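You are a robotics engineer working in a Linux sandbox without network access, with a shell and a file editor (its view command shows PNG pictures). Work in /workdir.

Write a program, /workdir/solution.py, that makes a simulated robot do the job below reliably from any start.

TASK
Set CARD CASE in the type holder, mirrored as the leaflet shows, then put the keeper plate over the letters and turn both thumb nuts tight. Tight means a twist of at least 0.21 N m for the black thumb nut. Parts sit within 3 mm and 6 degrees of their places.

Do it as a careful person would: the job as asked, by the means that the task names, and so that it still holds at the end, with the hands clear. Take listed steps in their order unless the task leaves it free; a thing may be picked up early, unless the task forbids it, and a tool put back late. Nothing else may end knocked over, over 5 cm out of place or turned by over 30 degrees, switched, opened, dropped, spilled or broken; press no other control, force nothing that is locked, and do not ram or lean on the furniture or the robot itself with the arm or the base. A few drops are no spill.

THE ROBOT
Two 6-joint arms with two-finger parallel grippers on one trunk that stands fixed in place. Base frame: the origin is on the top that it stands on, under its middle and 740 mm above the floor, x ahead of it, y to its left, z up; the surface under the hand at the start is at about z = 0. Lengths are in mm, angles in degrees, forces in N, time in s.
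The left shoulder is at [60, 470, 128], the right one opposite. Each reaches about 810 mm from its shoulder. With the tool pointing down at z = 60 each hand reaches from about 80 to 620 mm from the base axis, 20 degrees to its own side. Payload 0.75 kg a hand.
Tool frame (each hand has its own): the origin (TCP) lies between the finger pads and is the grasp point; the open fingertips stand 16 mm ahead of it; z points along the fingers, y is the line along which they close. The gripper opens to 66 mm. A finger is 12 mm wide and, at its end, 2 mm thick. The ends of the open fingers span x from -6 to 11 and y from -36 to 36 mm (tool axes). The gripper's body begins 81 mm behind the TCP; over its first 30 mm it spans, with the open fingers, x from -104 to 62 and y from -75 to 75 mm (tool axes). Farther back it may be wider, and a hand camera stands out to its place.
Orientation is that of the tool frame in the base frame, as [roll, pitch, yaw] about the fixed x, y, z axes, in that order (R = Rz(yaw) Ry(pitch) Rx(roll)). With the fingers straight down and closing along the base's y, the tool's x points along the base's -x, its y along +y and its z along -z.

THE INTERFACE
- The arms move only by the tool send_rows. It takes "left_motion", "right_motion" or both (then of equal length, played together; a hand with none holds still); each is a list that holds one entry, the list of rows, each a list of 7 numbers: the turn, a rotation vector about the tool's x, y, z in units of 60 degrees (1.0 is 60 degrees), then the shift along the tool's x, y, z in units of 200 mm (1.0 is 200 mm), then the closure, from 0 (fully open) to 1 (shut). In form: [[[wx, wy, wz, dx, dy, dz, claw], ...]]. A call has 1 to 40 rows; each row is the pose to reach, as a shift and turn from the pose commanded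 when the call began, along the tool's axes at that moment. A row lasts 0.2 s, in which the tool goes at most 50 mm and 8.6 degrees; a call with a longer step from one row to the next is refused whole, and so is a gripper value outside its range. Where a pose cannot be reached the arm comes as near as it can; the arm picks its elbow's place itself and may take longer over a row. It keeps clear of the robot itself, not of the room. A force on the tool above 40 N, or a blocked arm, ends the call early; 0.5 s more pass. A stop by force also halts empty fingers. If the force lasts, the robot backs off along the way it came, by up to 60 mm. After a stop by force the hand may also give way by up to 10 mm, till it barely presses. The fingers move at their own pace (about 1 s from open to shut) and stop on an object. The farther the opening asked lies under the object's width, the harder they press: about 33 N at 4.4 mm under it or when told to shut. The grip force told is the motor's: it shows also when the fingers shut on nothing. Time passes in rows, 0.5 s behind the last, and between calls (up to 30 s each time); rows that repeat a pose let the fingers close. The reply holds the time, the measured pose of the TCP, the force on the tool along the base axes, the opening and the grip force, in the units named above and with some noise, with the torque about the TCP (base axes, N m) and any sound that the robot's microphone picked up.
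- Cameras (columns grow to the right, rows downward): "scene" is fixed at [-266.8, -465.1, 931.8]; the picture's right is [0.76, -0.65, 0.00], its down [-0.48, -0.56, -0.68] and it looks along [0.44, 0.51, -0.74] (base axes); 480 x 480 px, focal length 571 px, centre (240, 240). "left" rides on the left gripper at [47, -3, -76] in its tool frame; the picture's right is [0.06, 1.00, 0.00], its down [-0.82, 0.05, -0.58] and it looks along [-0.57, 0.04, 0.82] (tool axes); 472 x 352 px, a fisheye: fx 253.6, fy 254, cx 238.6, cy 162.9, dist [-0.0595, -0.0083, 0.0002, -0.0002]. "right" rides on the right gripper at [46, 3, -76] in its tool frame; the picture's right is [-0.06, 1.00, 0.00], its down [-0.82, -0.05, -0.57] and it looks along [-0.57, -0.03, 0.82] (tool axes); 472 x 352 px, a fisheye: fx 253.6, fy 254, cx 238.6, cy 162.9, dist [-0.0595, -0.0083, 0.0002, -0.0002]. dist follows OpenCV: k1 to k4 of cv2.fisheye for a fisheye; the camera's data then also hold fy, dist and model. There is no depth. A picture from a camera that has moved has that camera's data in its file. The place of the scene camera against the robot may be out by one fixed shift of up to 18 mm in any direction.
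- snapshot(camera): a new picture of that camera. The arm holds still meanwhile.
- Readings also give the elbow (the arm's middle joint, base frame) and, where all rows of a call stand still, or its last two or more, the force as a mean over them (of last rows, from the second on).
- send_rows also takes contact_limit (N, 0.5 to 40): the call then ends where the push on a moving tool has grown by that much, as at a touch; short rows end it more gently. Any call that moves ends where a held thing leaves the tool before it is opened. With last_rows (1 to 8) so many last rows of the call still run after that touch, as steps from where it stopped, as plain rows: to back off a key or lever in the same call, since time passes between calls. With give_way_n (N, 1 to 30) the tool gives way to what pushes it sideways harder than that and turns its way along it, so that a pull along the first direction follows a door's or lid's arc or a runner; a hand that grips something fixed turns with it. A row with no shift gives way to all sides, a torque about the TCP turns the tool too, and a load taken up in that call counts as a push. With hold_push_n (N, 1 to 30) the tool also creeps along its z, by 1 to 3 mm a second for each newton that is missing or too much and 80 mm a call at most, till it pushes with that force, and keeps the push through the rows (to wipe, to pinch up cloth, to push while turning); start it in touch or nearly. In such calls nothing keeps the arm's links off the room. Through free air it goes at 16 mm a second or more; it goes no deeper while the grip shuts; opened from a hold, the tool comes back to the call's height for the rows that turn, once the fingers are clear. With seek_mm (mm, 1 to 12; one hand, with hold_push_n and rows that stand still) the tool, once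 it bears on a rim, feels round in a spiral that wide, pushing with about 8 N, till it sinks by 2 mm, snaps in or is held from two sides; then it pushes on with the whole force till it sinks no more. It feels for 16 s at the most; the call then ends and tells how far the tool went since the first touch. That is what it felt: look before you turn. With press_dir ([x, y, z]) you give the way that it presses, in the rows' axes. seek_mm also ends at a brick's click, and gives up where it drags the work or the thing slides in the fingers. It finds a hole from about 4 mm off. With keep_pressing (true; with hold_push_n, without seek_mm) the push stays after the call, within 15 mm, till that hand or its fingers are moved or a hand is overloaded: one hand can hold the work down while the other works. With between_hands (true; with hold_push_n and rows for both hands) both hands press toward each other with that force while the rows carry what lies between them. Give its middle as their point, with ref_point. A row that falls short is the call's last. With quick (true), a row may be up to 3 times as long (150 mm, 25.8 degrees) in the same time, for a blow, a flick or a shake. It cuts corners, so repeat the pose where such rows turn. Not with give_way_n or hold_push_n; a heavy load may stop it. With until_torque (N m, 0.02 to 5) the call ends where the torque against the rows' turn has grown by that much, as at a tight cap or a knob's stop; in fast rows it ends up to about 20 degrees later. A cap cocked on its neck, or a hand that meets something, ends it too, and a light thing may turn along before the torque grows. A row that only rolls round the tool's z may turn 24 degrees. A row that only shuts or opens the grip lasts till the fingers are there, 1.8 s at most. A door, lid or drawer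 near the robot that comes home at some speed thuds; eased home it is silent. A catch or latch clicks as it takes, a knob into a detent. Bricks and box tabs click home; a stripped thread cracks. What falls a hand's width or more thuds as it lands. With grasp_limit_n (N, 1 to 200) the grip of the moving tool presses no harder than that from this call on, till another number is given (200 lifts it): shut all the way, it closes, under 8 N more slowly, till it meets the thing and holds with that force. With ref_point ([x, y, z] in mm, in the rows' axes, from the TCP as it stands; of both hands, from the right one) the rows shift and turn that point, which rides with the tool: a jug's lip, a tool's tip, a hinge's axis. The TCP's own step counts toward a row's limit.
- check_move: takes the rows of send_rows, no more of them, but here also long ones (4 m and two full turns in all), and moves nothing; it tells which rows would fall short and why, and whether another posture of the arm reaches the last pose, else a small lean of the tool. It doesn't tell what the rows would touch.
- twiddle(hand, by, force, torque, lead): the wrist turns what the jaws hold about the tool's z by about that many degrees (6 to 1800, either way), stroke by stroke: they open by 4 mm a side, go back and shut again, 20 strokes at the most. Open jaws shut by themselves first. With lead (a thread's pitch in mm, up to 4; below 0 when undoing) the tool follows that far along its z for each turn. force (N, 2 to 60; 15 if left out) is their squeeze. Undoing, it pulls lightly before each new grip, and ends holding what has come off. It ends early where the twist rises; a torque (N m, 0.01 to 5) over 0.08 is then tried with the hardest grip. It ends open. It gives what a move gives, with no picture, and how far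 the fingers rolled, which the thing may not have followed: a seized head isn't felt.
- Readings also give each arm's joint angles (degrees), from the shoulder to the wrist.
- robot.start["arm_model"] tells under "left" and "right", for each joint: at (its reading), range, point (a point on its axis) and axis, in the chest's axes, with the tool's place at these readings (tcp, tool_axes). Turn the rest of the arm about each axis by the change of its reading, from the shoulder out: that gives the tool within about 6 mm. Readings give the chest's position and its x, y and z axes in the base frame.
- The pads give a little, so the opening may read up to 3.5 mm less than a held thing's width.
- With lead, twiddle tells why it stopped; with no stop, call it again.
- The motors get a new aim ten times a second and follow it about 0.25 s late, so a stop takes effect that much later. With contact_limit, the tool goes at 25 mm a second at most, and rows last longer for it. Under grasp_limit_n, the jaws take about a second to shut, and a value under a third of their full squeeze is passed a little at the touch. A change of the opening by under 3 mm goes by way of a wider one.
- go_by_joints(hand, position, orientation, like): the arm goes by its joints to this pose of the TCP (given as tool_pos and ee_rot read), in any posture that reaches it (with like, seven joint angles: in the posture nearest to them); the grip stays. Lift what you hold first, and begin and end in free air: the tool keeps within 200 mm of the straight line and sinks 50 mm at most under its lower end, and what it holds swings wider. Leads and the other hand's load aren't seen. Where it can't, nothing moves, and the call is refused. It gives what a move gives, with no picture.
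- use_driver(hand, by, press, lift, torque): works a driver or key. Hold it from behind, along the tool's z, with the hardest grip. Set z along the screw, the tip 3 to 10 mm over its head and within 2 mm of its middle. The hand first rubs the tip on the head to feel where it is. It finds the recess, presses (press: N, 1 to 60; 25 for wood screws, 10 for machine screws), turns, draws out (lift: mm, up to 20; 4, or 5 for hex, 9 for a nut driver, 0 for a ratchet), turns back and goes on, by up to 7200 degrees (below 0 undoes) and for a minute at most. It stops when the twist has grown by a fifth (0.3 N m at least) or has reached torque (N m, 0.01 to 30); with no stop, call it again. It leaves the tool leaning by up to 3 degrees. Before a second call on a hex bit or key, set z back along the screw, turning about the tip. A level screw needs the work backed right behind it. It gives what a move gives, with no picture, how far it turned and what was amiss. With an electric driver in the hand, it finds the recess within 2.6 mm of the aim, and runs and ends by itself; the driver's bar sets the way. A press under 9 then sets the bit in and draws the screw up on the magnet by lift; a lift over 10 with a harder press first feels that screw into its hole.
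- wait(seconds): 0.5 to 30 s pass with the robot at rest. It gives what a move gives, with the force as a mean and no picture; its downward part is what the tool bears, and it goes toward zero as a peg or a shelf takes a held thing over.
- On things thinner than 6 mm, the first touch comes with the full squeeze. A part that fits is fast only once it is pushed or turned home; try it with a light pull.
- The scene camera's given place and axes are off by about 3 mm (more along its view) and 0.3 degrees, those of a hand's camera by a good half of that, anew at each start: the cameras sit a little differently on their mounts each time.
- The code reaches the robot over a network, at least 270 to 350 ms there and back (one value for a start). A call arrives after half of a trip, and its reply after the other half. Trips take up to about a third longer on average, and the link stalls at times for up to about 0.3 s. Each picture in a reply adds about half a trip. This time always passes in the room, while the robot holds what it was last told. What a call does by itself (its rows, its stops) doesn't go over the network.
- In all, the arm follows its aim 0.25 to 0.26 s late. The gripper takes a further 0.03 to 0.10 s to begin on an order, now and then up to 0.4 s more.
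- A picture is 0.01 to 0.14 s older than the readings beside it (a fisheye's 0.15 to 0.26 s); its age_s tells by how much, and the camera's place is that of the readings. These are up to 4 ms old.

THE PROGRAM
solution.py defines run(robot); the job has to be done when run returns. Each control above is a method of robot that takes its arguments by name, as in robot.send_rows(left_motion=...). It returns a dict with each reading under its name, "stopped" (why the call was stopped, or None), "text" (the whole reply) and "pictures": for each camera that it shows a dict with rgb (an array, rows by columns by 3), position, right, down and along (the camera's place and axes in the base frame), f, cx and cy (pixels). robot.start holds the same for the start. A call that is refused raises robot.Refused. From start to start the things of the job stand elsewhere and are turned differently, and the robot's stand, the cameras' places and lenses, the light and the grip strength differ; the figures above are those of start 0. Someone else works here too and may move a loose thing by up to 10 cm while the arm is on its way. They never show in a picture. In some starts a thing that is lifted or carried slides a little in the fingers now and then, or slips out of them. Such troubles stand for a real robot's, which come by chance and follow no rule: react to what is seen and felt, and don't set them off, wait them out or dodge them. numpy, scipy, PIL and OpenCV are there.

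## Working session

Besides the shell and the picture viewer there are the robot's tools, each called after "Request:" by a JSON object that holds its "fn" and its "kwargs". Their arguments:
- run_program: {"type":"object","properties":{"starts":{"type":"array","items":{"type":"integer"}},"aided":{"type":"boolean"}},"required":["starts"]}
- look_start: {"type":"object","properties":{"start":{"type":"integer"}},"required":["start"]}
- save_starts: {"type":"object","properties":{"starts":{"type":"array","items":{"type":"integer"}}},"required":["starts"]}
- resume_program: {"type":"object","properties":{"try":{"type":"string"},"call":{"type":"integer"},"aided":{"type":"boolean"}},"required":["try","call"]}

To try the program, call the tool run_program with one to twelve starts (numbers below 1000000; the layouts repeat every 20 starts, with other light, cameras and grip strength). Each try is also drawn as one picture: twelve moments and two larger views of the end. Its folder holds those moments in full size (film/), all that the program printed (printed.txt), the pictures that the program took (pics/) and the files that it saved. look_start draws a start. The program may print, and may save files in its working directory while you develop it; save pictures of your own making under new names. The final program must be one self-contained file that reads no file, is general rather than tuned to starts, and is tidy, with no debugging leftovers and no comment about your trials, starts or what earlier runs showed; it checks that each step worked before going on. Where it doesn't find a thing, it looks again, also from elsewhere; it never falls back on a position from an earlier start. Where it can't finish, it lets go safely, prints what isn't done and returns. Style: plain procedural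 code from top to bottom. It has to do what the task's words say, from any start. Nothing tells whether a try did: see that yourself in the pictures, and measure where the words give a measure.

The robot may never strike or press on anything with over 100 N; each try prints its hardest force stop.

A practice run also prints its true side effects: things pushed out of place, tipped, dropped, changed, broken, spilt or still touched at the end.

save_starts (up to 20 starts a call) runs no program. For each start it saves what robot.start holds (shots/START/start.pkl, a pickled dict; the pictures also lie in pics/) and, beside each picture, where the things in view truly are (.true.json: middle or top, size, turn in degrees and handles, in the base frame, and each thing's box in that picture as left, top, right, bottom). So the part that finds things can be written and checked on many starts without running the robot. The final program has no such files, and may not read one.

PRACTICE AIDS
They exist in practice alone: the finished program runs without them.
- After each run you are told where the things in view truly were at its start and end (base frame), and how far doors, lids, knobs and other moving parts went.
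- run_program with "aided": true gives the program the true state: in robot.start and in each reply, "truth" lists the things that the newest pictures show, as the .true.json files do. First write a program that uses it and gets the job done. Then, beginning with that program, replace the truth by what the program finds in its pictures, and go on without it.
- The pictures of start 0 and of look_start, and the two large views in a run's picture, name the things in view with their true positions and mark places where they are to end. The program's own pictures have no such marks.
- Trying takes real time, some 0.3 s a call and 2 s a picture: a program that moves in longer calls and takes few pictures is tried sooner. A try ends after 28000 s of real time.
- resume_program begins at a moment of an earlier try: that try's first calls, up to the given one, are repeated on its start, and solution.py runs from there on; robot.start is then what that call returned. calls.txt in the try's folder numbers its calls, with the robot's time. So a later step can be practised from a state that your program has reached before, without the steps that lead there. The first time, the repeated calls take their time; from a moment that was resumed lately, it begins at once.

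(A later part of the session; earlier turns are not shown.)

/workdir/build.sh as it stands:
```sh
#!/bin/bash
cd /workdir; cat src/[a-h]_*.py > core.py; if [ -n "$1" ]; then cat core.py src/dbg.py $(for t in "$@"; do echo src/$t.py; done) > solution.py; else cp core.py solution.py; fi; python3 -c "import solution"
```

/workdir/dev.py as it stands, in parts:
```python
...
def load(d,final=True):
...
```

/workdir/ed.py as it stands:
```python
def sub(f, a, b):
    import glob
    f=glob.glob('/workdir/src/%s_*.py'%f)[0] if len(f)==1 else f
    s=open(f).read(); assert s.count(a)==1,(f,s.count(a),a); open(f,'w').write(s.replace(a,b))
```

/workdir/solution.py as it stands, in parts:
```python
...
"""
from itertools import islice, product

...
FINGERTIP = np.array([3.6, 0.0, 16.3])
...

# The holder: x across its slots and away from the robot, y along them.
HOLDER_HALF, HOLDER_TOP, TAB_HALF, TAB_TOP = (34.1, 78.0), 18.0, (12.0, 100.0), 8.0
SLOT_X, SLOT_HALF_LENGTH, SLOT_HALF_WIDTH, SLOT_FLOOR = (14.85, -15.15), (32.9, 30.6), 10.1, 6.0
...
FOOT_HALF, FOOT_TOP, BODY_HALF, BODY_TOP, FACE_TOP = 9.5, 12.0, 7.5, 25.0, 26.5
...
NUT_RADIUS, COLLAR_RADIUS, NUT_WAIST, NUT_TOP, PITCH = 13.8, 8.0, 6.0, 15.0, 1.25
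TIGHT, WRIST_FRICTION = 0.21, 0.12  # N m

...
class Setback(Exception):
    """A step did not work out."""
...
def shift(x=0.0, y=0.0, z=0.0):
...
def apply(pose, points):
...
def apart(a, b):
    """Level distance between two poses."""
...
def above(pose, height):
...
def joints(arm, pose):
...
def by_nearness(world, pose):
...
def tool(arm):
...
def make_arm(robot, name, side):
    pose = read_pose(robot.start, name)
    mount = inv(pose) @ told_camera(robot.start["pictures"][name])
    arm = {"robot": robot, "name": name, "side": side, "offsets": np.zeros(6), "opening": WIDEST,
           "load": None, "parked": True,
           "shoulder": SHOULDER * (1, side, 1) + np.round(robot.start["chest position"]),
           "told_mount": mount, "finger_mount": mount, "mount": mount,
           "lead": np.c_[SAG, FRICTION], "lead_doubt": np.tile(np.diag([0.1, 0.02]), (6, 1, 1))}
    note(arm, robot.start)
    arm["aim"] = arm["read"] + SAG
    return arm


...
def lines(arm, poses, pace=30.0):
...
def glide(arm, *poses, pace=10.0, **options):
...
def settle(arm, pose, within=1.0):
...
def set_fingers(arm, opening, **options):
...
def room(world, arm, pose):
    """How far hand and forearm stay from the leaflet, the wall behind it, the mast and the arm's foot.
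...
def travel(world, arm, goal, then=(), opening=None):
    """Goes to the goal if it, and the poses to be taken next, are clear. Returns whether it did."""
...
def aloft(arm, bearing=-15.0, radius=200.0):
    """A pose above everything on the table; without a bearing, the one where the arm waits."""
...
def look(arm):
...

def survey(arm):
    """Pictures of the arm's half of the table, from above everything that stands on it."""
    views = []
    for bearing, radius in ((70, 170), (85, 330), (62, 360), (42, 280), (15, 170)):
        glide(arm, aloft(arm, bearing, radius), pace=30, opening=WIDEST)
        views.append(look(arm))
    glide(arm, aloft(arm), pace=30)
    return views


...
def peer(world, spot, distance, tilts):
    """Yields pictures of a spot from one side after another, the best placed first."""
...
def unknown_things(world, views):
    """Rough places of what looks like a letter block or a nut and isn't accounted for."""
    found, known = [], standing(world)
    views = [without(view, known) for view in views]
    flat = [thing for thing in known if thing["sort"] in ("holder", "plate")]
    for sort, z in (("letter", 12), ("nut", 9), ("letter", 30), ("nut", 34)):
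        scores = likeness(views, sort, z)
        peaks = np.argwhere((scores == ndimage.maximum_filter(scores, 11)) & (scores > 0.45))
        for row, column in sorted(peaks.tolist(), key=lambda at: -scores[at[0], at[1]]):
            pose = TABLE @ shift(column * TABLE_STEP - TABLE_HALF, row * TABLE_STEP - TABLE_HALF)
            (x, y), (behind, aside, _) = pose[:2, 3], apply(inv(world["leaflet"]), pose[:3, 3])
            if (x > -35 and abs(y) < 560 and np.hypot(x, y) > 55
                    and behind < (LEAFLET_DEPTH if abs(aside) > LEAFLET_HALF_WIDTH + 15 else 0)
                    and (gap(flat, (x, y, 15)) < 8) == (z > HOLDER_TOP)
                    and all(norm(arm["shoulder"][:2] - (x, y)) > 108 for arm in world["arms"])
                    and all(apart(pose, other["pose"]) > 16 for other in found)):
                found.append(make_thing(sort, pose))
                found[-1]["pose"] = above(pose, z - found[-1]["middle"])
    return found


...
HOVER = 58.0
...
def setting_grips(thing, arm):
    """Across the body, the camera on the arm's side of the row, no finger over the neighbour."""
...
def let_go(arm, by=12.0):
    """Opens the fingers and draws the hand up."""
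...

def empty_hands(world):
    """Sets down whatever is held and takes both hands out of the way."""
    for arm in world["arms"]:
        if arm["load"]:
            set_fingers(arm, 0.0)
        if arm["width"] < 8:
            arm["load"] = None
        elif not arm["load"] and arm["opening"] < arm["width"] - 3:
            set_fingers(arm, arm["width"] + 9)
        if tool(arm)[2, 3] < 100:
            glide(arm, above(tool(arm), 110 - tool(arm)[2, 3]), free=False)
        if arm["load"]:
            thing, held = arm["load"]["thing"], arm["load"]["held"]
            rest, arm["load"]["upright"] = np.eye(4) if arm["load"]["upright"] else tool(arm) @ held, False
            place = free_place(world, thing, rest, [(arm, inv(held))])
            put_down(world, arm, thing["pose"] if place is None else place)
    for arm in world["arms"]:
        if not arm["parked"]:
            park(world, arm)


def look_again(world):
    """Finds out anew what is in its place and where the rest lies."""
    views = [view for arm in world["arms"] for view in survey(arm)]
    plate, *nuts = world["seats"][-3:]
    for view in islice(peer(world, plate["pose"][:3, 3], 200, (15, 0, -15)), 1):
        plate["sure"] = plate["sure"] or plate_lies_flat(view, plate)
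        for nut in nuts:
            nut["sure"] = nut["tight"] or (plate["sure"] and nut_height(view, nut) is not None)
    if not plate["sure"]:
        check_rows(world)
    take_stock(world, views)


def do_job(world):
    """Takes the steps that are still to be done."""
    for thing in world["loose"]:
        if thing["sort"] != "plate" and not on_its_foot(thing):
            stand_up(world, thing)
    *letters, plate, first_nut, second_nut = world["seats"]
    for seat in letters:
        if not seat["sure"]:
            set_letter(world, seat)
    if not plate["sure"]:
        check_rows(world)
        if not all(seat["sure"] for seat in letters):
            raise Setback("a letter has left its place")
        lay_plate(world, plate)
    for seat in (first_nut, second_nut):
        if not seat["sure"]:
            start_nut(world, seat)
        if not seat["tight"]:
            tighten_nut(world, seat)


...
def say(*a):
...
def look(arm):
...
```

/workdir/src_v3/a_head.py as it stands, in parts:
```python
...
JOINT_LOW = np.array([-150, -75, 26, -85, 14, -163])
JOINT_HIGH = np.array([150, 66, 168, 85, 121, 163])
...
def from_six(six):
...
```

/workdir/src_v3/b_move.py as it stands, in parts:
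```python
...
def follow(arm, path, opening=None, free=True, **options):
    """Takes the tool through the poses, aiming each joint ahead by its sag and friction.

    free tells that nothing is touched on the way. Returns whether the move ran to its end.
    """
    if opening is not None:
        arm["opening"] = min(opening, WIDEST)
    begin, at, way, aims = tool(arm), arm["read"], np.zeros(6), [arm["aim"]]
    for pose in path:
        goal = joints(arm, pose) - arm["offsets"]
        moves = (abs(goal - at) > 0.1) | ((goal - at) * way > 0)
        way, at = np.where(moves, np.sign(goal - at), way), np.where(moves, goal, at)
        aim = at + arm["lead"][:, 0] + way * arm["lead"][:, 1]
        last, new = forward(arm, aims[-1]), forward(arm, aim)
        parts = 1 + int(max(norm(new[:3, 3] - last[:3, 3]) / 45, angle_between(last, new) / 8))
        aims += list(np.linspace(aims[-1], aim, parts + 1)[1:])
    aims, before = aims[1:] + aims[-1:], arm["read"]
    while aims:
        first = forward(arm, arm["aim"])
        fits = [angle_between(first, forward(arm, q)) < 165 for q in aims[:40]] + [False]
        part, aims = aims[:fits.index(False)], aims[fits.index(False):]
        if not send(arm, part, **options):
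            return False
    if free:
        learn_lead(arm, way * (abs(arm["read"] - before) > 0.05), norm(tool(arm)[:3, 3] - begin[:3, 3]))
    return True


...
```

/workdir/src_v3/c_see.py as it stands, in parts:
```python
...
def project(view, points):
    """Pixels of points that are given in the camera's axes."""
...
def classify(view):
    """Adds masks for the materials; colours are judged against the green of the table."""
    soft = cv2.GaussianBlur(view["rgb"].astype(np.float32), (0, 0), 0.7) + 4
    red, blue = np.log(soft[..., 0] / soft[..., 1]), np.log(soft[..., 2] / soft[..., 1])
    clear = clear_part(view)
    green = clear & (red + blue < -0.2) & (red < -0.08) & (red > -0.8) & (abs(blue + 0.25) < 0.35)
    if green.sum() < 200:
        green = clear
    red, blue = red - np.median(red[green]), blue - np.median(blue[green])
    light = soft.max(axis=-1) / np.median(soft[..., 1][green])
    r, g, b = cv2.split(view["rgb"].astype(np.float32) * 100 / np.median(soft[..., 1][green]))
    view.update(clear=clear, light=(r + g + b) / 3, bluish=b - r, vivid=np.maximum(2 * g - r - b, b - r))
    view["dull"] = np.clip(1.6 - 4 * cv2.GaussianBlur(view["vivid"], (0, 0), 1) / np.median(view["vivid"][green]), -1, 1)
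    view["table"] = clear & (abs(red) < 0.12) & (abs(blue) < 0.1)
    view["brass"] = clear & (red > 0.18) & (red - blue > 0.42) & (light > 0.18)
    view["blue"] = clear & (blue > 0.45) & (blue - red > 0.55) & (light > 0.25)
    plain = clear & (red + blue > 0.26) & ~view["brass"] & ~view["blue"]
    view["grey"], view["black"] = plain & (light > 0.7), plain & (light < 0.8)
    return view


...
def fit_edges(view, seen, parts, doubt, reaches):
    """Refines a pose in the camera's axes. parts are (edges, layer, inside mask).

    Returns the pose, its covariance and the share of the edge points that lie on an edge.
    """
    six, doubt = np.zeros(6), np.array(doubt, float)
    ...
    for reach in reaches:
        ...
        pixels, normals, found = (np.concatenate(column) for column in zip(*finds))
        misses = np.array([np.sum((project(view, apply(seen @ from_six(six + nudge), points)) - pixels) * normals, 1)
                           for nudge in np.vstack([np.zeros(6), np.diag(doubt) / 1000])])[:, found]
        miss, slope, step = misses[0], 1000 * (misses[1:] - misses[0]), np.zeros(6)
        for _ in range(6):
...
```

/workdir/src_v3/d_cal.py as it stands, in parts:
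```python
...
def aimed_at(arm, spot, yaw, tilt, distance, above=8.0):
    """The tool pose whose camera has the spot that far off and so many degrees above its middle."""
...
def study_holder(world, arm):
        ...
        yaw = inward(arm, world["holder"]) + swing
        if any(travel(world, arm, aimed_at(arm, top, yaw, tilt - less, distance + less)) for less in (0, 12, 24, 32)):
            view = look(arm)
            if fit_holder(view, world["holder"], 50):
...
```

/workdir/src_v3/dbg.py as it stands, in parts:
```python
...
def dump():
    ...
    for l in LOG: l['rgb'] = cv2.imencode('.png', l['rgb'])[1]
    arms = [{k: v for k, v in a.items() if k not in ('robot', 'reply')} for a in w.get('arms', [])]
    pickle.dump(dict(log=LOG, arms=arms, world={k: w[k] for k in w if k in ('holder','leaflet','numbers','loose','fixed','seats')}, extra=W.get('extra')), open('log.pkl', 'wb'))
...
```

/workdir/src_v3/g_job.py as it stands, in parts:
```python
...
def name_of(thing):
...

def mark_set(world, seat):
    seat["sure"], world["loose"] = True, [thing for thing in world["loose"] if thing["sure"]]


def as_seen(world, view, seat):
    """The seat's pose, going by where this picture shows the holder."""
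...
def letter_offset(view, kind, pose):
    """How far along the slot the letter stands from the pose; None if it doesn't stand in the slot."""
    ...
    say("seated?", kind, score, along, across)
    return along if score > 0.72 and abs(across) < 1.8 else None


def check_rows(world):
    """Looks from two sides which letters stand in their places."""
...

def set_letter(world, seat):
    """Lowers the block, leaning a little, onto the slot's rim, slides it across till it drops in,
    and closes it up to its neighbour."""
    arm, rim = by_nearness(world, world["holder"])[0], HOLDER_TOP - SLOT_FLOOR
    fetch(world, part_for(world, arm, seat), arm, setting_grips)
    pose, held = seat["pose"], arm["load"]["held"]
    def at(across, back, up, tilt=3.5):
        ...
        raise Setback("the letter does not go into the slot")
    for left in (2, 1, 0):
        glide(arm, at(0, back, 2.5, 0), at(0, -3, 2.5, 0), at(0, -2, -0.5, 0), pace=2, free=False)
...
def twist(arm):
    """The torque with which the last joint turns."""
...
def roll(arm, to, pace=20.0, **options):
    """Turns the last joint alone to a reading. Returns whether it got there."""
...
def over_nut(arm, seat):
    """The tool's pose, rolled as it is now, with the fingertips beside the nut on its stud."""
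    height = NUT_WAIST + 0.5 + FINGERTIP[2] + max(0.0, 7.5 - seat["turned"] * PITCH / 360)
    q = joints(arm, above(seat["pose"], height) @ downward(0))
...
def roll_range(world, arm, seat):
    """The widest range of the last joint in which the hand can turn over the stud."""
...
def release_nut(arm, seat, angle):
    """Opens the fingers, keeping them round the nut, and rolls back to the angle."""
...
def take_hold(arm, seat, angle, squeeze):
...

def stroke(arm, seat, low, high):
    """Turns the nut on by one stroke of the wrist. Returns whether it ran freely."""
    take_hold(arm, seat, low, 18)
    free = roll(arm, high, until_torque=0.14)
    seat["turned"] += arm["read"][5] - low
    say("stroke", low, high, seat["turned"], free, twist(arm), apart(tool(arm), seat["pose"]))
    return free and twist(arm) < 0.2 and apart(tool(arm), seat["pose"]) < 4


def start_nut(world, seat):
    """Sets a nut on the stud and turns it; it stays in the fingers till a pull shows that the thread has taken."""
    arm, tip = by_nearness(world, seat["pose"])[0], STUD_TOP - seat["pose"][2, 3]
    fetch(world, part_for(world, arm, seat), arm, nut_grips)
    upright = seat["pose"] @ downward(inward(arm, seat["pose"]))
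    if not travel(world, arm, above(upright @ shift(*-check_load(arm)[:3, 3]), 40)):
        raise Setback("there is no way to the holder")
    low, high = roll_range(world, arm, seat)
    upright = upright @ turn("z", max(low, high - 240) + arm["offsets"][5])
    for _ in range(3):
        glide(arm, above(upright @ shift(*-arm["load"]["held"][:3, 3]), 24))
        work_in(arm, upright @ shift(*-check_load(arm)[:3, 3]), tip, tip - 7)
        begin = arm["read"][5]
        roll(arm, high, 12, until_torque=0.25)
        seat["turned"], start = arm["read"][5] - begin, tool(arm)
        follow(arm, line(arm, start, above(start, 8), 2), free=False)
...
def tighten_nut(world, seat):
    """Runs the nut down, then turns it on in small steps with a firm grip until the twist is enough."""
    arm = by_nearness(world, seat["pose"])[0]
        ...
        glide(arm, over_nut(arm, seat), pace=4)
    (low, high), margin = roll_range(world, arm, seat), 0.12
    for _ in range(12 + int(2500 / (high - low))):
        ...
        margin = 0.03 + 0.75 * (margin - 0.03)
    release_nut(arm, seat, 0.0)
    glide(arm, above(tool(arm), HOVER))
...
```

```bash
cd /workdir && python3 - <<'EOF'
from ed import sub
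sub('a','''TIGHT, WRIST_FRICTION''','''THREAD_LENGTH = 7.5
TIGHT, WRIST_FRICTION''')
sub('g','''    height = NUT_WAIST + 0.5 + FINGERTIP[2] + max(0.0, 7.5 - seat["turned"] * PITCH / 360)''','''    height = NUT_WAIST + 0.5 + FINGERTIP[2] + max(0.0, THREAD_LENGTH - seat["turned"] * PITCH / 360)''')
s=open('src/g_job.py').read()
a=s.index('def stroke');b=s.index('def start_nut')
s=s[:a]+'''def stroke(arm, seat, low, high):
    """Turns the nut on by one stroke of the wrist, slowly near the plate. Returns whether it ran freely."""
    take_hold(arm, seat, low, 18)
    left = 360 * THREAD_LENGTH / PITCH - 60 - seat["turned"]
    angle, pace = (left, 20) if left > 30 else (190, 5)
    free = roll(arm, min(high, low + angle), pace, until_torque=0.14)
    seat["turned"] += arm["read"][5] - low
    say("stroke", low, high, seat["turned"], free, twist(arm), apart(tool(arm), seat["pose"]))
    return free and twist(arm) < 0.2 and apart(tool(arm), seat["pose"]) < 4


def wrench(arm, seat, angle):
    """Turns the nut on in small steps with the firmest grip. Returns the greatest twist that it took."""
    take_hold(arm, seat, angle, 200)
    twists = [0.0]
    while len(twists) < (14 if max(twists) > 0.06 else 4) and max(twists) < TIGHT + 0.12:
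        if not roll(arm, arm["aim"][5] + 3) or apart(tool(arm), seat["pose"]) > 7:
            break
        twists.append(twist(arm) - WRIST_FRICTION)
    say("  twists", np.array(twists) + WRIST_FRICTION, apart(tool(arm), seat["pose"]))
    return max(twists)


'''+s[b:]
a=s.index('    (low, high), margin = roll_range');b=s.index('    release_nut(arm, seat, 0.0)')
s=s[:a]+'''    (low, high), twists = roll_range(world, arm, seat), []
    for _ in range(12 + int(2500 / (high - low))):
        if twists[-1:] > [0.15] or not stroke(arm, seat, low, high):
            twists.append(wrench(arm, seat, -10.0 - 11 * len(twists) % 20))
            seat["tight"] = max(twists) > TIGHT + 0.02 + 0.1 / len(twists)
            if seat["tight"]:
                break
'''+s[b:]
s=s.replace('''"""Runs the nut down, then turns it on in small steps with a firm grip until the twist is enough."""''','''"""Runs the nut down and tightens it. The margin asked over TIGHT shrinks while the fingers slip."""''')
a=s.index('def check_rows');b=s.index('def set_letter')
s=s[:a]+'''def check_letter(world, views, seat):
    """Notes whether the pictures show the letter in its slot, and how far from its place."""
    gaps = [letter_offset(view, seat["kind"], as_seen(world, view, seat)) for view in views]
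    seat["sure"] = None not in gaps
    seat["gap"] = min(gaps) if seat["sure"] else 0.0


def check_rows(world):
    """Looks from two sides which letters stand in their places."""
    views = list(islice(peer(world, apply(world["holder"], (0, 0, 30)), 170, (15, 0, -15)), 2))
    for seat in world["seats"]:
        if seat["sort"] == "letter" and views:
            check_letter(world, views, seat)


def push_home(world, arm, seat, home, back):
    """Slides the held block along the slot till it meets its neighbour, lets go and looks."""
    along = -arm["side"] * seat["pose"][:2, 0]
    glide(arm, *(shift(*along * way, up) @ home for way, up in ((back, 2.5), (-3, 2.5), (-2, -0.5))),
          pace=2, free=False)
    let_go(arm, 8)
    check_letter(world, [look(arm)], seat)
    if not seat["sure"]:
        raise Setback("the letter does not stand in its place")


def close_up(world, seat):
    """Takes hold of a block that stands apart from its neighbour and slides it home."""
    arm = by_nearness(world, world["holder"])[0]
    home = seat["pose"] @ setting_grips(seat, arm)[0]["pose"]
    grip = shift(*-arm["side"] * seat["gap"] * seat["pose"][:2, 0]) @ home
    if not travel(world, arm, above(grip, HOVER), opening=2 * BODY_HALF + 8):
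        raise Setback("there is no way to the holder")
    settle(arm, above(grip, 18))
    glide(arm, grip, pace=4)
    set_fingers(arm, 0.0)
    push_home(world, arm, seat, home, seat["gap"])


'''+s[b:]
a=s.index('    for left in (2, 1, 0):');b=s.index('    mark_set(world, seat)\n\n\n# ------')
s=s[:a]+'''    push_home(world, arm, seat, at(0, 0, 0, 0), back)
'''+s[b:]
s=s.replace("    return along if score > 0.72","    return abs(along) if score > 0.72")
open('src/g_job.py','w').write(s)
sub('h','''            set_letter(world, seat)
''','''            set_letter(world, seat)
        for _ in range(2):
            if seat["gap"] > 2.3:
                close_up(world, seat)
''')
sub('d','''def survey(arm):
    """Pictures of the arm's half of the table, from above everything that stands on it."""
    views = []
    for bearing, radius in ((70, 170), (85, 330), (62, 360), (42, 280), (15, 170)):
''','''def survey(arm):
    """Pictures of the arm's half of the table, from above everything on it; each time from elsewhere."""
    views = []
    for bearing, radius in next(arm["lookouts"]):
''')
sub('b','''           "load": None, "parked": True,''','''           "load": None, "parked": True, "lookouts": cycle(LOOKOUTS),''')
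sub('a','import islice, product','import cycle, islice, product')
sub('a','''
# The holder: x''','''LOOKOUTS = [[(70, 170), (85, 330), (62, 360), (42, 280), (15, 170)],
            [(92, 200), (78, 345), (52, 350), (30, 290), (0, 230)],
            [(50, 170), (88, 290), (70, 360), (45, 345), (18, 280)]]

# The holder: x''')
sub('e','''np.hypot(x, y) > 55
''','''np.hypot(x, y) > 55 and apart(pose, world["holder"]) < 600
''')
sub('h','''def do_job(world):
    """Takes the steps that are still to be done."""
''','''def lacks_parts(world):
    needed = [name_of(seat) for seat in world["seats"] if not seat["sure"]]
    at_hand = [name_of(thing) for thing in world["loose"]]
    return sum(max(0, needed.count(name) - at_hand.count(name)) for name in set(needed)) > at_hand.count("letter")


def do_job(world):
    """Takes the steps that are still to be done."""
    for _ in LOOKOUTS[1:]:
        if lacks_parts(world):
            say("SETBACK lacks parts")
            look_again(world)
''')
sub('h','''    views = [view for arm in world["arms"] for view in survey(arm)]
''','''    empty_hands(world)
    views = [view for arm in world["arms"] for view in survey(arm)]
''')
sub('h','''                empty_hands(world)
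                look_again(world)
''','''                look_again(world)
''')
EOF
cat > final.py <<'EOF'
import glob
out=[l for f in sorted(glob.glob('/workdir/src/[a-h]_*.py')) for l in open(f) if not l.strip().startswith('say(') and not l.rstrip().endswith('# dbg')]
open('/workdir/solution.py','w').write(''.join(out).rstrip()+'\n')
EOF
python3 final.py; python3 -c "import solution"; awk 'length>116' solution.py | cut -c1-60; wc -l solution.py; ./build.sh full; cat > q8.py <<'EOF'
from dev import *
for s in ('018_start11','018_start10'):
  o=load(s);w=o['world']
  for arm in w['arms']:
    for S in LOOKOUTS:
        P=lines(arm,[aloft(arm)]+[aloft(arm,*x) for x in S]+[aloft(arm)])
        print(s,arm['name'],round(min(room(w,arm,p) for p in P)),np.max([joints(arm,p) for p in P],0)[4].round(),np.min([joints(arm,p) for p in P],0)[2].round(),end=' | ')
    print()
EOF
python3 q8.py
```

```text
    view["dull"] = np.clip(1.6 - 4 * cv2.GaussianBlur(view["
        misses = np.array([np.sum((project(view, apply(seen 
        if any(travel(world, arm, aimed_at(arm, top, yaw, ti
1685 solution.py
018_start11 left 44 119.0 61.0 | 018_start11 left 68 121.0 64.0 | 018_start11 left 44 119.0 61.0 | 
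018_start11 right 44 119.0 61.0 | 018_start11 right -100 121.0 64.0 | 018_start11 right 44 119.0 61.0 | 
018_start10 left -100 119.0 61.0 | 018_start10 left -100 121.0 64.0 | 018_start10 left -100 119.0 61.0 | 
018_start10 right 44 119.0 61.0 | 018_start10 right 68 121.0 64.0 | 018_start10 right 44 119.0 61.0 | 
```

```bash
cd /workdir && python3 - <<'EOF'
import pickle,glob
s=pickle.load(open(sorted(glob.glob('shots/*/start.pkl'))[0],'rb'))
m=s['arm_model']['left']
print([j['range'] for j in (m['joints'] if 'joints' in m else m.values()) if isinstance(j,dict)])
from dev import *
O=[a['offsets'] for d in sorted(glob.glob('runs/01[89]*')) for a in pickle.load(open(d+'/log.pkl','rb'))['arms']]
print(np.min(O,0),np.max(O,0))
EOF
```

```text
[]
[-2.01 -0.65 -0.77 -6.42 -3.69 -4.14] [2.83 0.71 0.66 2.99 4.51 4.65]
```

```bash
cd /workdir && python3 - <<'EOF'
import pickle,glob,re
s=pickle.load(open(sorted(glob.glob('shots/*/start.pkl'))[0],'rb'))
m=s['arm_model']['left']
print(m['range'])
EOF
```

```text
[[-175.0, 175.0], [-104.0, 70.0], [0.0, 0.0], [2.0, 178.0], [-175.0, 175.0], [-105.0, 126.0], [-175.0, 175.0]]
```

```bash
cd /workdir && python3 - <<'EOF'
from ed import sub
sub('a','[(92, 200), (78, 345)','[(66, 215), (80, 345)')
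sub('b','''        aim = at + arm["lead"][:, 0] + way * arm["lead"][:, 1]
''','''        aim = np.clip(at + arm["lead"][:, 0] + way * arm["lead"][:, 1], JOINT_LOW - 3.5, JOINT_HIGH + 3.5)
''')
sub('c','''    view["dull"] = np.clip(1.6 - 4 * cv2.GaussianBlur(view["vivid"], (0, 0), 1) / np.median(view["vivid"][green]), -1, 1)
''','''    colour = cv2.GaussianBlur(view["vivid"], (0, 0), 1) / max(1.0, np.median(view["vivid"][green]))
    view["dull"] = np.clip(1.6 - 4 * colour, -1, 1)
''')
sub('c','''        misses = np.array([np.sum((project(view, apply(seen @ from_six(six + nudge), points)) - pixels) * normals, 1)
                           for nudge in np.vstack([np.zeros(6), np.diag(doubt) / 1000])])[:, found]
''','''        nudged = [project(view, apply(seen @ from_six(six + nudge), points))
                  for nudge in np.vstack([np.zeros(6), np.diag(doubt) / 1000])]
        misses = np.sum((np.array(nudged) - pixels) * normals, axis=2)[:, found]
''')
sub('d','''        if any(travel(world, arm, aimed_at(arm, top, yaw, tilt - less, distance + less)) for less in (0, 12, 24, 32)):
''','''        poses = [aimed_at(arm, top, yaw, tilt - less, distance + less) for less in (0, 12, 24, 32)]
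        if any(travel(world, arm, pose) for pose in poses):
''')
sub('src/dbg.py',"('robot', 'reply')","('robot', 'reply', 'lookouts')")
EOF
./build.sh full
```

```text
(no output)
```

Request:
{"fn": "run_program", "kwargs": {"starts": [100,101,102,103,104,105,106,107,108,109,110,111]}}

```text
start 100: the program ran to its end; ended at 1295 s after 670 calls; force stops 0; side effects: none; picture: runs/020_start100/film.png
truly, at the start (base frame, mm): brass letter c block middle [128.0, 160.0, 13.0], turned -141.0 degrees; brass letter a block middle [102.0, 69.0, 13.0], turned 142.0 degrees; brass letter r block middle [188.0, 445.0, 13.0], turned 13.0 degrees; brass letter d block middle [123.0, -121.0, 13.0], turned 70.0 degrees; brass letter c block middle [319.0, 71.0, 13.0], turned 107.0 degrees; brass letter a block middle [300.0, -9.0, 13.0], turned -175.0 degrees; brass letter s block middle [175.0, -43.0, 13.0], turned -72.0 degrees; brass letter e block middle [233.0, 368.0, 13.0], turned -156.0 degrees; blue keeper plate middle [268.0, -257.0, 18.0], turned -4.0 degrees; black thumb nut middle [260.0, -46.0, 8.0], turned -177.0 degrees; black thumb nut middle [329.0, 252.0, 8.0], turned 96.0 degrees; brass letter p block middle [215.0, -125.0, 13.0], turned -85.0 degrees; leaflet middle [489.0, 102.0, 133.0], turned -94.0 degrees; brass letter n block middle [310.0, 335.0, 13.0], turned -94.0 degrees; plate rest middle [268.0, -257.0, 7.0], turned -95.0 degrees
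truly, at the end (base frame, mm): brass letter c block middle [245.0, 75.0, 19.0], turned -90.0 degrees; brass letter a block middle [245.0, 91.0, 19.0], turned -90.0 degrees; brass letter r block middle [245.0, 107.0, 19.0], turned -90.0 degrees; brass letter d block middle [245.0, 123.0, 19.0], turned -90.0 degrees; brass letter c block middle [215.0, 77.0, 19.0], turned -90.0 degrees; brass letter a block middle [215.0, 94.0, 19.0], turned -90.0 degrees; brass letter s block middle [215.0, 109.0, 19.0], turned -90.0 degrees; brass letter e block middle [215.0, 124.0, 19.0], turned -90.0 degrees; blue keeper plate middle [230.0, 100.0, 22.0], turned 90.0 degrees; black thumb nut middle [230.0, 40.0, 34.0], turned -111.0 degrees; black thumb nut middle [230.0, 160.0, 34.0], turned -6.0 degrees; brass letter n block middle [310.0, 335.0, 13.0], turned -94.0 degrees; plate rest middle [268.0, -256.0, 7.0], turned -95.0 degrees

start 101: the program ran to its end; ended at 1263 s after 658 calls; force stops 0; side effects: none; picture: runs/020_start101/film.png
truly, at the start (base frame, mm): brass letter c block middle [331.0, 213.0, 13.0], turned 177.0 degrees; brass letter a block middle [182.0, 16.0, 13.0], turned -164.0 degrees; brass letter r block middle [296.0, 229.0, 13.0], turned -82.0 degrees; brass letter d block middle [316.0, -100.0, 13.0], turned 63.0 degrees; brass letter c block middle [188.0, -163.0, 13.0], turned -84.0 degrees; brass letter a block middle [344.0, 129.0, 13.0], turned -157.0 degrees; brass letter s block middle [160.0, 254.0, 13.0], turned 18.0 degrees; brass letter e block middle [393.0, 245.0, 13.0], turned 10.0 degrees; blue keeper plate middle [212.0, -297.0, 18.0], turned 1.0 degrees; black thumb nut middle [301.0, 424.0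, 8.0], turned -161.0 degrees; black thumb nut middle [416.0, -247.0, 8.0], turned 105.0 degrees; brass letter p block middle [265.0, -175.0, 13.0], turned -85.0 degrees; brass letter n block middle [360.0, 285.0, 13.0], turned -94.0 degrees; leaflet middle [539.0, 78.0, 133.0], turned -97.0 degrees; plate rest middle [212.0, -297.0, 7.0], turned -90.0 degrees
truly, at the end (base frame, mm): brass letter c block middle [295.0, 25.0, 19.0], turned -90.0 degrees; brass letter a block middle [265.0, 44.0, 19.0], turned -90.0 degrees; brass letter r block middle [295.0, 58.0, 19.0], turned -90.0 degrees; brass letter d block middle [295.0, 74.0, 19.0], turned -90.0 degrees; brass letter c block middle [265.0, 27.0, 19.0], turned -90.0 degrees; brass letter a block middle [295.0, 41.0, 19.0], turned -90.0 degrees; brass letter s block middle [265.0, 59.0, 19.0], turned -90.0 degrees; brass letter e block middle [265.0, 73.0, 19.0], turned -90.0 degrees; blue keeper plate middle [280.0, 51.0, 22.0], turned -89.0 degrees; black thumb nut middle [280.0, 110.0, 34.0], turned -140.0 degrees; black thumb nut middle [280.0, -10.0, 34.0], turned -159.0 degrees; plate rest middle [212.0, -297.0, 7.0], turned -90.0 degrees; brass letter n block middle [360.0, 285.0, 13.0], turned -94.0 degrees

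start 102: the program ran to its end; ended at 1356 s after 718 calls; force stops 0; side effects: none; picture: runs/020_start102/film.png
truly, at the start (base frame, mm): brass letter c block middle [129.0, 264.0, 13.0], turned 29.0 degrees; brass letter a block middle [290.0, -63.0, 13.0], turned -143.0 degrees; brass letter r block middle [286.0, 265.0, 13.0], turned 98.0 degrees; brass letter d block middle [130.0, -318.0, 13.0], turned 30.0 degrees; brass letter c block middle [71.0, -68.0, 13.0], turned 29.0 degrees; brass letter a block middle [194.0, 147.0, 13.0], turned -70.0 degrees; brass letter s block middle [256.0, 142.0, 13.0], turned -142.0 degrees; brass letter e block middle [83.0, -16.0, 13.0], turned -122.0 degrees; blue keeper plate middle [314.0, -382.0, 18.0], turned 10.0 degrees; black thumb nut middle [19.0, 122.0, 8.0], turned 167.0 degrees; black thumb nut middle [211.0, -254.0, 8.0], turned 167.0 degrees; brass letter n block middle [260.0, 185.0, 13.0], turned -94.0 degrees; leaflet middle [491.0, -41.0, 133.0], turned -88.0 degrees; brass letter p block middle [165.0, -275.0, 13.0], turned -85.0 degrees; plate rest middle [314.0, -382.0, 7.0], turned -81.0 degrees
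truly, at the end (base frame, mm): brass letter c block middle [165.0, -73.0, 19.0], turned -90.0 degrees; brass letter a block middle [195.0, -57.0, 19.0], turned -90.0 degrees; brass letter r block middle [195.0, -41.0, 19.0], turned -90.0 degrees; brass letter d block middle [195.0, -25.0, 19.0], turned -90.0 degrees; brass letter c block middle [195.0, -74.0, 19.0], turned -90.0 degrees; brass letter a block middle [165.0, -55.0, 19.0], turned -91.0 degrees; brass letter s block middle [165.0, -40.0, 19.0], turned -91.0 degrees; brass letter e block middle [165.0, -26.0, 19.0], turned -90.0 degrees; blue keeper plate middle [180.0, -49.0, 22.0], turned 90.0 degrees; black thumb nut middle [180.0, 10.0, 34.0], turned -147.0 degrees; black thumb nut middle [180.0, -110.0, 34.0], turned -111.0 degrees; plate rest middle [314.0, -382.0, 7.0], turned -81.0 degrees; brass letter p block middle [165.0, -275.0, 13.0], turned -85.0 degrees

start 103: the program ran to its end; ended at 1462 s after 760 calls; force stops 0; side effects: none; picture: runs/020_start103/film.png
truly, at the start (base frame, mm): brass letter c block middle [444.0, 260.0, 13.0], turned -84.0 degrees; brass letter a block middle [308.0, -103.0, 13.0], turned 90.0 degrees; brass letter r block middle [395.0, -67.0, 13.0], turned 152.0 degrees; brass letter d block middle [426.0, 50.0, 13.0], turned -171.0 degrees; brass letter c block middle [217.0, -241.0, 13.0], turned 67.0 degrees; brass letter a block middle [399.0, 125.0, 13.0], turned -97.0 degrees; brass letter s block middle [329.0, 370.0, 13.0], turned -102.0 degrees; brass letter e block middle [292.0, 285.0, 13.0], turned 27.0 degrees; blue keeper plate middle [446.0, -355.0, 18.0], turned -11.0 degrees; black thumb nut middle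 [509.0, 227.0, 8.0], turned 149.0 degrees; black thumb nut middle [115.0, -268.0, 8.0], turned -51.0 degrees; brass letter n block middle [410.0, 235.0, 13.0], turned -94.0 degrees; brass letter p block middle [315.0, -225.0, 13.0], turned -85.0 degrees; plate rest middle [446.0, -355.0, 7.0], turned -102.0 degrees; leaflet middle [651.0, 17.0, 133.0], turned -90.0 degrees
truly, at the end (base frame, mm): brass letter c block middle [345.0, -25.0, 19.0], turned -90.0 degrees; brass letter a block middle [315.0, -6.0, 19.0], turned -90.0 degrees; brass letter r block middle [345.0, 8.0, 19.0], turned -90.0 degrees; brass letter d block middle [345.0, 24.0, 19.0], turned -91.0 degrees; brass letter c block middle [315.0, -23.0, 19.0], turned -90.0 degrees; brass letter a block middle [345.0, -9.0, 19.0], turned -90.0 degrees; brass letter s block middle [315.0, 9.0, 19.0], turned -90.0 degrees; brass letter e block middle [315.0, 23.0, 19.0], turned -90.0 degrees; blue keeper plate middle [331.0, 1.0, 22.0], turned 90.0 degrees; black thumb nut middle [330.0, 60.0, 34.0], turned -123.0 degrees; black thumb nut middle [330.0, -60.0, 34.0], turned 2.0 degrees; plate rest middle [446.0, -355.0, 7.0], turned -102.0 degrees; brass letter p block middle [315.0, -225.0, 13.0], turned -85.0 degrees; brass letter n block middle [410.0, 235.0, 13.0], turned -94.0 degrees

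start 104: the program ran to its end; ended at 1343 s after 711 calls; force stops 0; side effects: none; picture: runs/020_start104/film.png
truly, at the start (base frame, mm): brass letter c block middle [141.0, 164.0, 13.0], turned -102.0 degrees; brass letter a block middle [207.0, 190.0, 13.0], turned 99.0 degrees; brass letter r block middle [385.0, 176.0, 13.0], turned 151.0 degrees; brass letter d block middle [175.0, -183.0, 13.0], turned -177.0 degrees; brass letter c block middle [413.0, -112.0, 13.0], turned -87.0 degrees; brass letter a block middle [378.0, -35.0, 13.0], turned 172.0 degrees; brass letter s block middle [430.0, 300.0, 13.0], turned 160.0 degrees; brass letter e block middle [347.0, 156.0, 13.0], turned -24.0 degrees; blue keeper plate middle [483.0, -308.0, 18.0], turned 29.0 degrees; black thumb nut middle [264.0, -49.0, 8.0], turned -88.0 degrees; black thumb nut middle [446.0, 6.0, 8.0], turned 104.0 degrees; brass letter p block middle [315.0, -225.0, 13.0], turned -85.0 degrees; brass letter n block middle [410.0, 235.0, 13.0], turned -94.0 degrees; leaflet middle [609.0, 21.0, 133.0], turned -86.0 degrees; plate rest middle [483.0, -308.0, 7.0], turned -62.0 degrees
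truly, at the end (base frame, mm): brass letter c block middle [345.0, -25.0, 19.0], turned -90.0 degrees; brass letter a block middle [345.0, -9.0, 19.0], turned -90.0 degrees; brass letter r block middle [345.0, 8.0, 19.0], turned -90.0 degrees; brass letter d block middle [345.0, 23.0, 19.0], turned -90.0 degrees; brass letter c block middle [315.0, -23.0, 19.0], turned -90.0 degrees; brass letter a block middle [315.0, -6.0, 19.0], turned -90.0 degrees; brass letter s block middle [315.0, 9.0, 19.0], turned -90.0 degrees; brass letter e block middle [315.0, 23.0, 19.0], turned -90.0 degrees; blue keeper plate middle [330.0, 0.0, 22.0], turned 90.0 degrees; black thumb nut middle [330.0, 60.0, 34.0], turned -8.0 degrees; black thumb nut middle [330.0, -60.0, 34.0], turned 145.0 degrees; brass letter p block middle [315.0, -225.0, 13.0], turned -85.0 degrees; plate rest middle [483.0, -308.0, 7.0], turned -62.0 degrees; brass letter n block middle [410.0, 235.0, 13.0], turned -94.0 degrees

start 105: the program ran to its end; ended at 1676 s after 899 calls; force stops 0; side effects: none; picture: runs/020_start105/film.png
truly, at the start (base frame, mm): brass letter c block middle [347.0, 329.0, 13.0], turned 17.0 degrees; brass letter a block middle [297.0, -144.0, 13.0], turned -104.0 degrees; brass letter r block middle [265.0, 191.0, 13.0], turned 54.0 degrees; brass letter d block middle [248.0, -95.0, 13.0], turned 41.0 degrees; brass letter c block middle [375.0, -217.0, 13.0], turned -94.0 degrees; brass letter a block middle [250.0, -351.0, 13.0], turned 45.0 degrees; brass letter s block middle [396.0, 274.0, 13.0], turned 121.0 degrees; brass letter e block middle [373.0, 134.0, 13.0], turned 41.0 degrees; blue keeper plate middle [360.0, -341.0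, 18.0], turned -32.0 degrees; black thumb nut middle [209.0, 122.0, 8.0], turned 138.0 degrees; black thumb nut middle [153.0, -54.0, 8.0], turned -13.0 degrees; brass letter n block middle [410.0, 235.0, 13.0], turned -94.0 degrees; brass letter p block middle [315.0, -225.0, 13.0], turned -85.0 degrees; plate rest middle [360.0, -341.0, 7.0], turned -123.0 degrees; leaflet middle [642.0, 74.0, 133.0], turned -83.0 degrees
truly, at the end (base frame, mm): brass letter c block middle [315.0, -21.0, 19.0], turned -90.0 degrees; brass letter a block middle [315.0, -5.0, 19.0], turned -90.0 degrees; brass letter r block middle [345.0, 9.0, 19.0], turned -90.0 degrees; brass letter d block middle [345.0, 25.0, 19.0], turned -90.0 degrees; brass letter c block middle [345.0, -24.0, 19.0], turned -90.0 degrees; brass letter a block middle [345.0, -7.0, 19.0], turned -90.0 degrees; brass letter s block middle [315.0, 11.0, 19.0], turned -90.0 degrees; brass letter e block middle [315.0, 24.0, 19.0], turned -90.0 degrees; blue keeper plate middle [330.0, 1.0, 22.0], turned 90.0 degrees; black thumb nut middle [330.0, 60.0, 34.0], turned -144.0 degrees; black thumb nut middle [330.0, -60.0, 34.0], turned 25.0 degrees; plate rest middle [360.0, -341.0, 7.0], turned -123.0 degrees; brass letter p block middle [315.0, -225.0, 13.0], turned -85.0 degrees; brass letter n block middle [410.0, 235.0, 13.0], turned -94.0 degrees

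start 106: the program ran to its end; ended at 1235 s after 628 calls; force stops 0; side effects: none; picture: runs/020_start106/film.png
truly, at the start (base frame, mm): brass letter c block middle [249.0, 294.0, 13.0], turned -120.0 degrees; brass letter a block middle [311.0, 153.0, 13.0], turned -27.0 degrees; brass letter r block middle [305.0, 105.0, 13.0], turned 146.0 degrees; brass letter d block middle [314.0, 59.0, 13.0], turned 157.0 degrees; brass letter c block middle [351.0, -39.0, 13.0], turned -152.0 degrees; brass letter a block middle [250.0, -100.0, 13.0], turned -149.0 degrees; brass letter s block middle [401.0, 78.0, 13.0], turned -46.0 degrees; brass letter e block middle [274.0, 55.0, 13.0], turned -158.0 degrees; blue keeper plate middle [152.0, -257.0, 18.0], turned 10.0 degrees; black thumb nut middle [43.0, 245.0, 8.0], turned -139.0 degrees; black thumb nut middle [153.0, 305.0, 8.0], turned -67.0 degrees; brass letter p block middle [215.0, -125.0, 13.0], turned -85.0 degrees; brass letter n block middle [310.0, 335.0, 13.0], turned -94.0 degrees; leaflet middle [544.0, 122.0, 133.0], turned -95.0 degrees; plate rest middle [152.0, -257.0, 7.0], turned -81.0 degrees
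truly, at the end (base frame, mm): brass letter c block middle [245.0, 75.0, 19.0], turned -90.0 degrees; brass letter a block middle [245.0, 91.0, 19.0], turned -90.0 degrees; brass letter r block middle [245.0, 107.0, 19.0], turned -90.0 degrees; brass letter d block middle [245.0, 124.0, 19.0], turned -90.0 degrees; brass letter c block middle [215.0, 77.0, 19.0], turned -90.0 degrees; brass letter a block middle [215.0, 93.0, 19.0], turned -90.0 degrees; brass letter s block middle [215.0, 109.0, 19.0], turned -90.0 degrees; brass letter e block middle [215.0, 124.0, 19.0], turned -90.0 degrees; blue keeper plate middle [230.0, 100.0, 22.0], turned -90.0 degrees; black thumb nut middle [230.0, 40.0, 34.0], turned -42.0 degrees; black thumb nut middle [230.0, 160.0, 34.0], turned 3.0 degrees; brass letter n block middle [310.0, 335.0, 13.0], turned -94.0 degrees; plate rest middle [152.0, -257.0, 7.0], turned -81.0 degrees

start 107: the program ran to its end; ended at 1509 s after 766 calls; force stops 0; side effects: none; picture: runs/020_start107/film.png
truly, at the start (base frame, mm): brass letter c block middle [183.0, 190.0, 13.0], turned 101.0 degrees; brass letter a block middle [279.0, 231.0, 13.0], turned 153.0 degrees; brass letter r block middle [162.0, 259.0, 13.0], turned 59.0 degrees; brass letter d block middle [117.0, 51.0, 13.0], turned 170.0 degrees; brass letter c block middle [275.0, -131.0, 13.0], turned -154.0 degrees; brass letter a block middle [170.0, -174.0, 13.0], turned 76.0 degrees; brass letter s block middle [75.0, 93.0, 13.0], turned 28.0 degrees; brass letter e block middle [233.0, 296.0, 13.0], turned -171.0 degrees; blue keeper plate middle [135.0, -296.0, 18.0], turned 33.0 degrees; black thumb nut middle [181.0, -101.0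, 8.0], turned 112.0 degrees; black thumb nut middle [339.0, 83.0, 8.0], turned 145.0 degrees; brass letter n block middle [310.0, 285.0, 13.0], turned -94.0 degrees; brass letter p block middle [215.0, -175.0, 13.0], turned -85.0 degrees; leaflet middle [504.0, 62.0, 133.0], turned -95.0 degrees; plate rest middle [135.0, -296.0, 7.0], turned -58.0 degrees
truly, at the end (base frame, mm): brass letter c block middle [245.0, 25.0, 19.0], turned -90.0 degrees; brass letter a block middle [245.0, 41.0, 19.0], turned -90.0 degrees; brass letter r block middle [245.0, 58.0, 19.0], turned -90.0 degrees; brass letter d block middle [245.0, 73.0, 19.0], turned -90.0 degrees; brass letter c block middle [215.0, 27.0, 19.0], turned -90.0 degrees; brass letter a block middle [215.0, 44.0, 19.0], turned -90.0 degrees; brass letter s block middle [215.0, 59.0, 19.0], turned -90.0 degrees; brass letter e block middle [215.0, 73.0, 19.0], turned -90.0 degrees; blue keeper plate middle [230.0, 51.0, 22.0], turned -90.0 degrees; black thumb nut middle [230.0, -10.0, 34.0], turned 175.0 degrees; black thumb nut middle [230.0, 110.0, 34.0], turned -157.0 degrees; brass letter n block middle [310.0, 285.0, 13.0], turned -94.0 degrees; plate rest middle [135.0, -296.0, 7.0], turned -58.0 degrees

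start 108: the program ran to its end; ended at 1154 s after 638 calls; force stops 0; side effects: none; picture: runs/020_start108/film.png
truly, at the start (base frame, mm): brass letter c block middle [293.0, 237.0, 13.0], turned 70.0 degrees; brass letter a block middle [282.0, 341.0, 13.0], turned 38.0 degrees; brass letter r block middle [173.0, 62.0, 13.0], turned 40.0 degrees; brass letter d block middle [277.0, 189.0, 13.0], turned 70.0 degrees; brass letter c block middle [152.0, 14.0, 13.0], turned 65.0 degrees; brass letter a block middle [93.0, 71.0, 13.0], turned -91.0 degrees; brass letter s block middle [413.0, 203.0, 13.0], turned -29.0 degrees; brass letter e block middle [429.0, 139.0, 13.0], turned -114.0 degrees; blue keeper plate middle [242.0, -289.0, 18.0], turned 32.0 degrees; black thumb nut middle [378.0, -153.0, 8.0], turned -65.0 degrees; black thumb nut middle [358.0, -33.0, 8.0], turned -107.0 degrees; brass letter n block middle [360.0, 285.0, 13.0], turned -94.0 degrees; brass letter p block middle [265.0, -175.0, 13.0], turned -85.0 degrees; leaflet middle [582.0, 124.0, 133.0], turned -84.0 degrees; plate rest middle [242.0, -289.0, 7.0], turned -59.0 degrees
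truly, at the end (base frame, mm): brass letter c block middle [295.0, 25.0, 19.0], turned -90.0 degrees; brass letter a block middle [295.0, 41.0, 19.0], turned -90.0 degrees; brass letter r block middle [295.0, 58.0, 19.0], turned -90.0 degrees; brass letter d block middle [295.0, 74.0, 19.0], turned -90.0 degrees; brass letter c block middle [265.0, 27.0, 19.0], turned -90.0 degrees; brass letter a block middle [265.0, 44.0, 19.0], turned -90.0 degrees; brass letter s block middle [265.0, 59.0, 19.0], turned -90.0 degrees; brass letter e block middle [265.0, 73.0, 19.0], turned -91.0 degrees; blue keeper plate middle [280.0, 51.0, 22.0], turned 91.0 degrees; black thumb nut middle [280.0, -10.0, 34.0], turned 22.0 degrees; black thumb nut middle [280.0, 110.0, 34.0], turned 161.0 degrees; plate rest middle [241.0, -289.0, 7.0], turned -59.0 degrees; brass letter n block middle [360.0, 285.0, 13.0], turned -94.0 degrees

start 109: the program ran to its end; ended at 1208 s after 646 calls; force stops 0; side effects: none; picture: runs/020_start109/film.png
truly, at the start (base frame, mm): brass letter c block middle [265.0, 231.0, 13.0], turned 93.0 degrees; brass letter a block middle [113.0, 33.0, 13.0], turned -41.0 degrees; brass letter r block middle [189.0, 286.0, 13.0], turned -83.0 degrees; brass letter d block middle [403.0, -346.0, 13.0], turned 25.0 degrees; brass letter c block middle [322.0, -46.0, 13.0], turned 91.0 degrees; brass letter a block middle [340.0, 144.0, 13.0], turned 0.0 degrees; brass letter s block middle [197.0, 188.0, 13.0], turned -61.0 degrees; brass letter e block middle [154.0, 38.0, 13.0], turned -85.0 degrees; blue keeper plate middle [265.0, -250.0, 18.0], turned 8.0 degrees; black thumb nut middle [255.0, 344.0, 8.0],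 turned 171.0 degrees; black thumb nut middle [121.0, -97.0, 8.0], turned -95.0 degrees; brass letter n block middle [310.0, 285.0, 13.0], turned -94.0 degrees; brass letter p block middle [215.0, -175.0, 13.0], turned -85.0 degrees; plate rest middle [265.0, -250.0, 7.0], turned -83.0 degrees; leaflet middle [533.0, 116.0, 133.0], turned -85.0 degrees
truly, at the end (base frame, mm): brass letter c block middle [245.0, 25.0, 19.0], turned -90.0 degrees; brass letter a block middle [215.0, 44.0, 19.0], turned -90.0 degrees; brass letter r block middle [245.0, 57.0, 19.0], turned -90.0 degrees; brass letter d block middle [245.0, 74.0, 19.0], turned -90.0 degrees; brass letter c block middle [215.0, 27.0, 19.0], turned -90.0 degrees; brass letter a block middle [245.0, 41.0, 19.0], turned -90.0 degrees; brass letter s block middle [215.0, 59.0, 19.0], turned -90.0 degrees; brass letter e block middle [215.0, 74.0, 19.0], turned -90.0 degrees; blue keeper plate middle [231.0, 51.0, 22.0], turned -90.0 degrees; black thumb nut middle [230.0, 110.0, 34.0], turned -149.0 degrees; black thumb nut middle [230.0, -10.0, 34.0], turned -42.0 degrees; brass letter n block middle [310.0, 285.0, 13.0], turned -94.0 degrees; plate rest middle [265.0, -250.0, 7.0], turned -83.0 degrees

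start 110: the program ran to its end; ended at 1140 s after 634 calls; force stops 0; side effects: none; picture: runs/020_start110/film.png
truly, at the start (base frame, mm): brass letter c block middle [125.0, 258.0, 13.0], turned 30.0 degrees; brass letter a block middle [270.0, 11.0, 13.0], turned 155.0 degrees; brass letter r block middle [247.0, 249.0, 13.0], turned -1.0 degrees; brass letter d block middle [430.0, 70.0, 13.0], turned 118.0 degrees; brass letter c block middle [134.0, -67.0, 13.0], turned 70.0 degrees; brass letter a block middle [458.0, -46.0, 13.0], turned -160.0 degrees; brass letter s block middle [249.0, -65.0, 13.0], turned 35.0 degrees; brass letter e block middle [126.0, 303.0, 13.0], turned -34.0 degrees; blue keeper plate middle [332.0, -226.0, 18.0], turned -11.0 degrees; black thumb nut middle [428.0, 228.0, 8.0], turned -31.0 degrees; black thumb nut middle [481.0, 122.0, 8.0], turned -15.0 degrees; brass letter p block middle [315.0, -125.0, 13.0], turned -85.0 degrees; plate rest middle [332.0, -226.0, 7.0], turned -102.0 degrees; brass letter n block middle [410.0, 335.0, 13.0], turned -94.0 degrees; leaflet middle [642.0, 118.0, 133.0], turned -84.0 degrees
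truly, at the end (base frame, mm): brass letter c block middle [345.0, 75.0, 19.0], turned -90.0 degrees; brass letter a block middle [345.0, 91.0, 19.0], turned -90.0 degrees; brass letter r block middle [345.0, 108.0, 19.0], turned -90.0 degrees; brass letter d block middle [345.0, 124.0, 19.0], turned -90.0 degrees; brass letter c block middle [315.0, 77.0, 19.0], turned -90.0 degrees; brass letter a block middle [315.0, 94.0, 19.0], turned -90.0 degrees; brass letter s block middle [315.0, 109.0, 19.0], turned -90.0 degrees; brass letter e block middle [315.0, 123.0, 19.0], turned -90.0 degrees; blue keeper plate middle [330.0, 101.0, 22.0], turned 90.0 degrees; black thumb nut middle [330.0, 160.0, 34.0], turned 24.0 degrees; black thumb nut middle [330.0, 40.0, 34.0], turned 34.0 degrees; brass letter n block middle [410.0, 335.0, 13.0], turned -94.0 degrees; plate rest middle [332.0, -226.0, 7.0], turned -102.0 degrees

start 111: the program ran to its end; ended at 1368 s after 777 calls; force stops 0; side effects: none; picture: runs/020_start111/film.png
truly, at the start (base frame, mm): brass letter c block middle [190.0, 10.0, 13.0], turned -155.0 degrees; brass letter a block middle [175.0, 199.0, 13.0], turned 67.0 degrees; brass letter r block middle [82.0, 134.0, 13.0], turned 155.0 degrees; brass letter d block middle [41.0, 110.0, 13.0], turned 42.0 degrees; brass letter c block middle [82.0, -151.0, 13.0], turned 111.0 degrees; brass letter a block middle [191.0, -143.0, 13.0], turned -150.0 degrees; brass letter s block middle [147.0, -121.0, 13.0], turned 173.0 degrees; brass letter e block middle [74.0, 52.0, 13.0], turned -47.0 degrees; blue keeper plate middle [134.0, -352.0, 18.0], turned -9.0 degrees; black thumb nut middle [184.0, 328.0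, 8.0], turned -152.0 degrees; black thumb nut middle [164.0, -240.0, 8.0], turned 38.0 degrees; leaflet middle [408.0, -134.0, 133.0], turned -80.0 degrees; brass letter n block middle [210.0, 235.0, 13.0], turned -94.0 degrees; plate rest middle [134.0, -352.0, 7.0], turned -100.0 degrees; brass letter p block middle [115.0, -225.0, 13.0], turned -85.0 degrees
truly, at the end (base frame, mm): brass letter c block middle [115.0, -22.0, 19.0], turned -90.0 degrees; brass letter a block middle [115.0, -5.0, 19.0], turned -90.0 degrees; brass letter r block middle [145.0, 9.0, 19.0], turned -90.0 degrees; brass letter d block middle [145.0, 25.0, 19.0], turned -90.0 degrees; brass letter c block middle [145.0, -24.0, 19.0], turned -90.0 degrees; brass letter a block middle [145.0, -7.0, 19.0], turned -90.0 degrees; brass letter s block middle [115.0, 10.0, 19.0], turned -90.0 degrees; brass letter e block middle [115.0, 24.0, 19.0], turned -90.0 degrees; blue keeper plate middle [130.0, 1.0, 22.0], turned 90.0 degrees; black thumb nut middle [130.0, 60.0, 34.0], turned -54.0 degrees; black thumb nut middle [130.0, -60.0, 34.0], turned 72.0 degrees; plate rest middle [137.0, -353.0, 7.0], turned -100.0 degrees; brass letter n block middle [210.0, 235.0, 13.0], turned -94.0 degrees; brass letter p block middle [115.0, -225.0, 13.0], turned -85.0 degrees
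```

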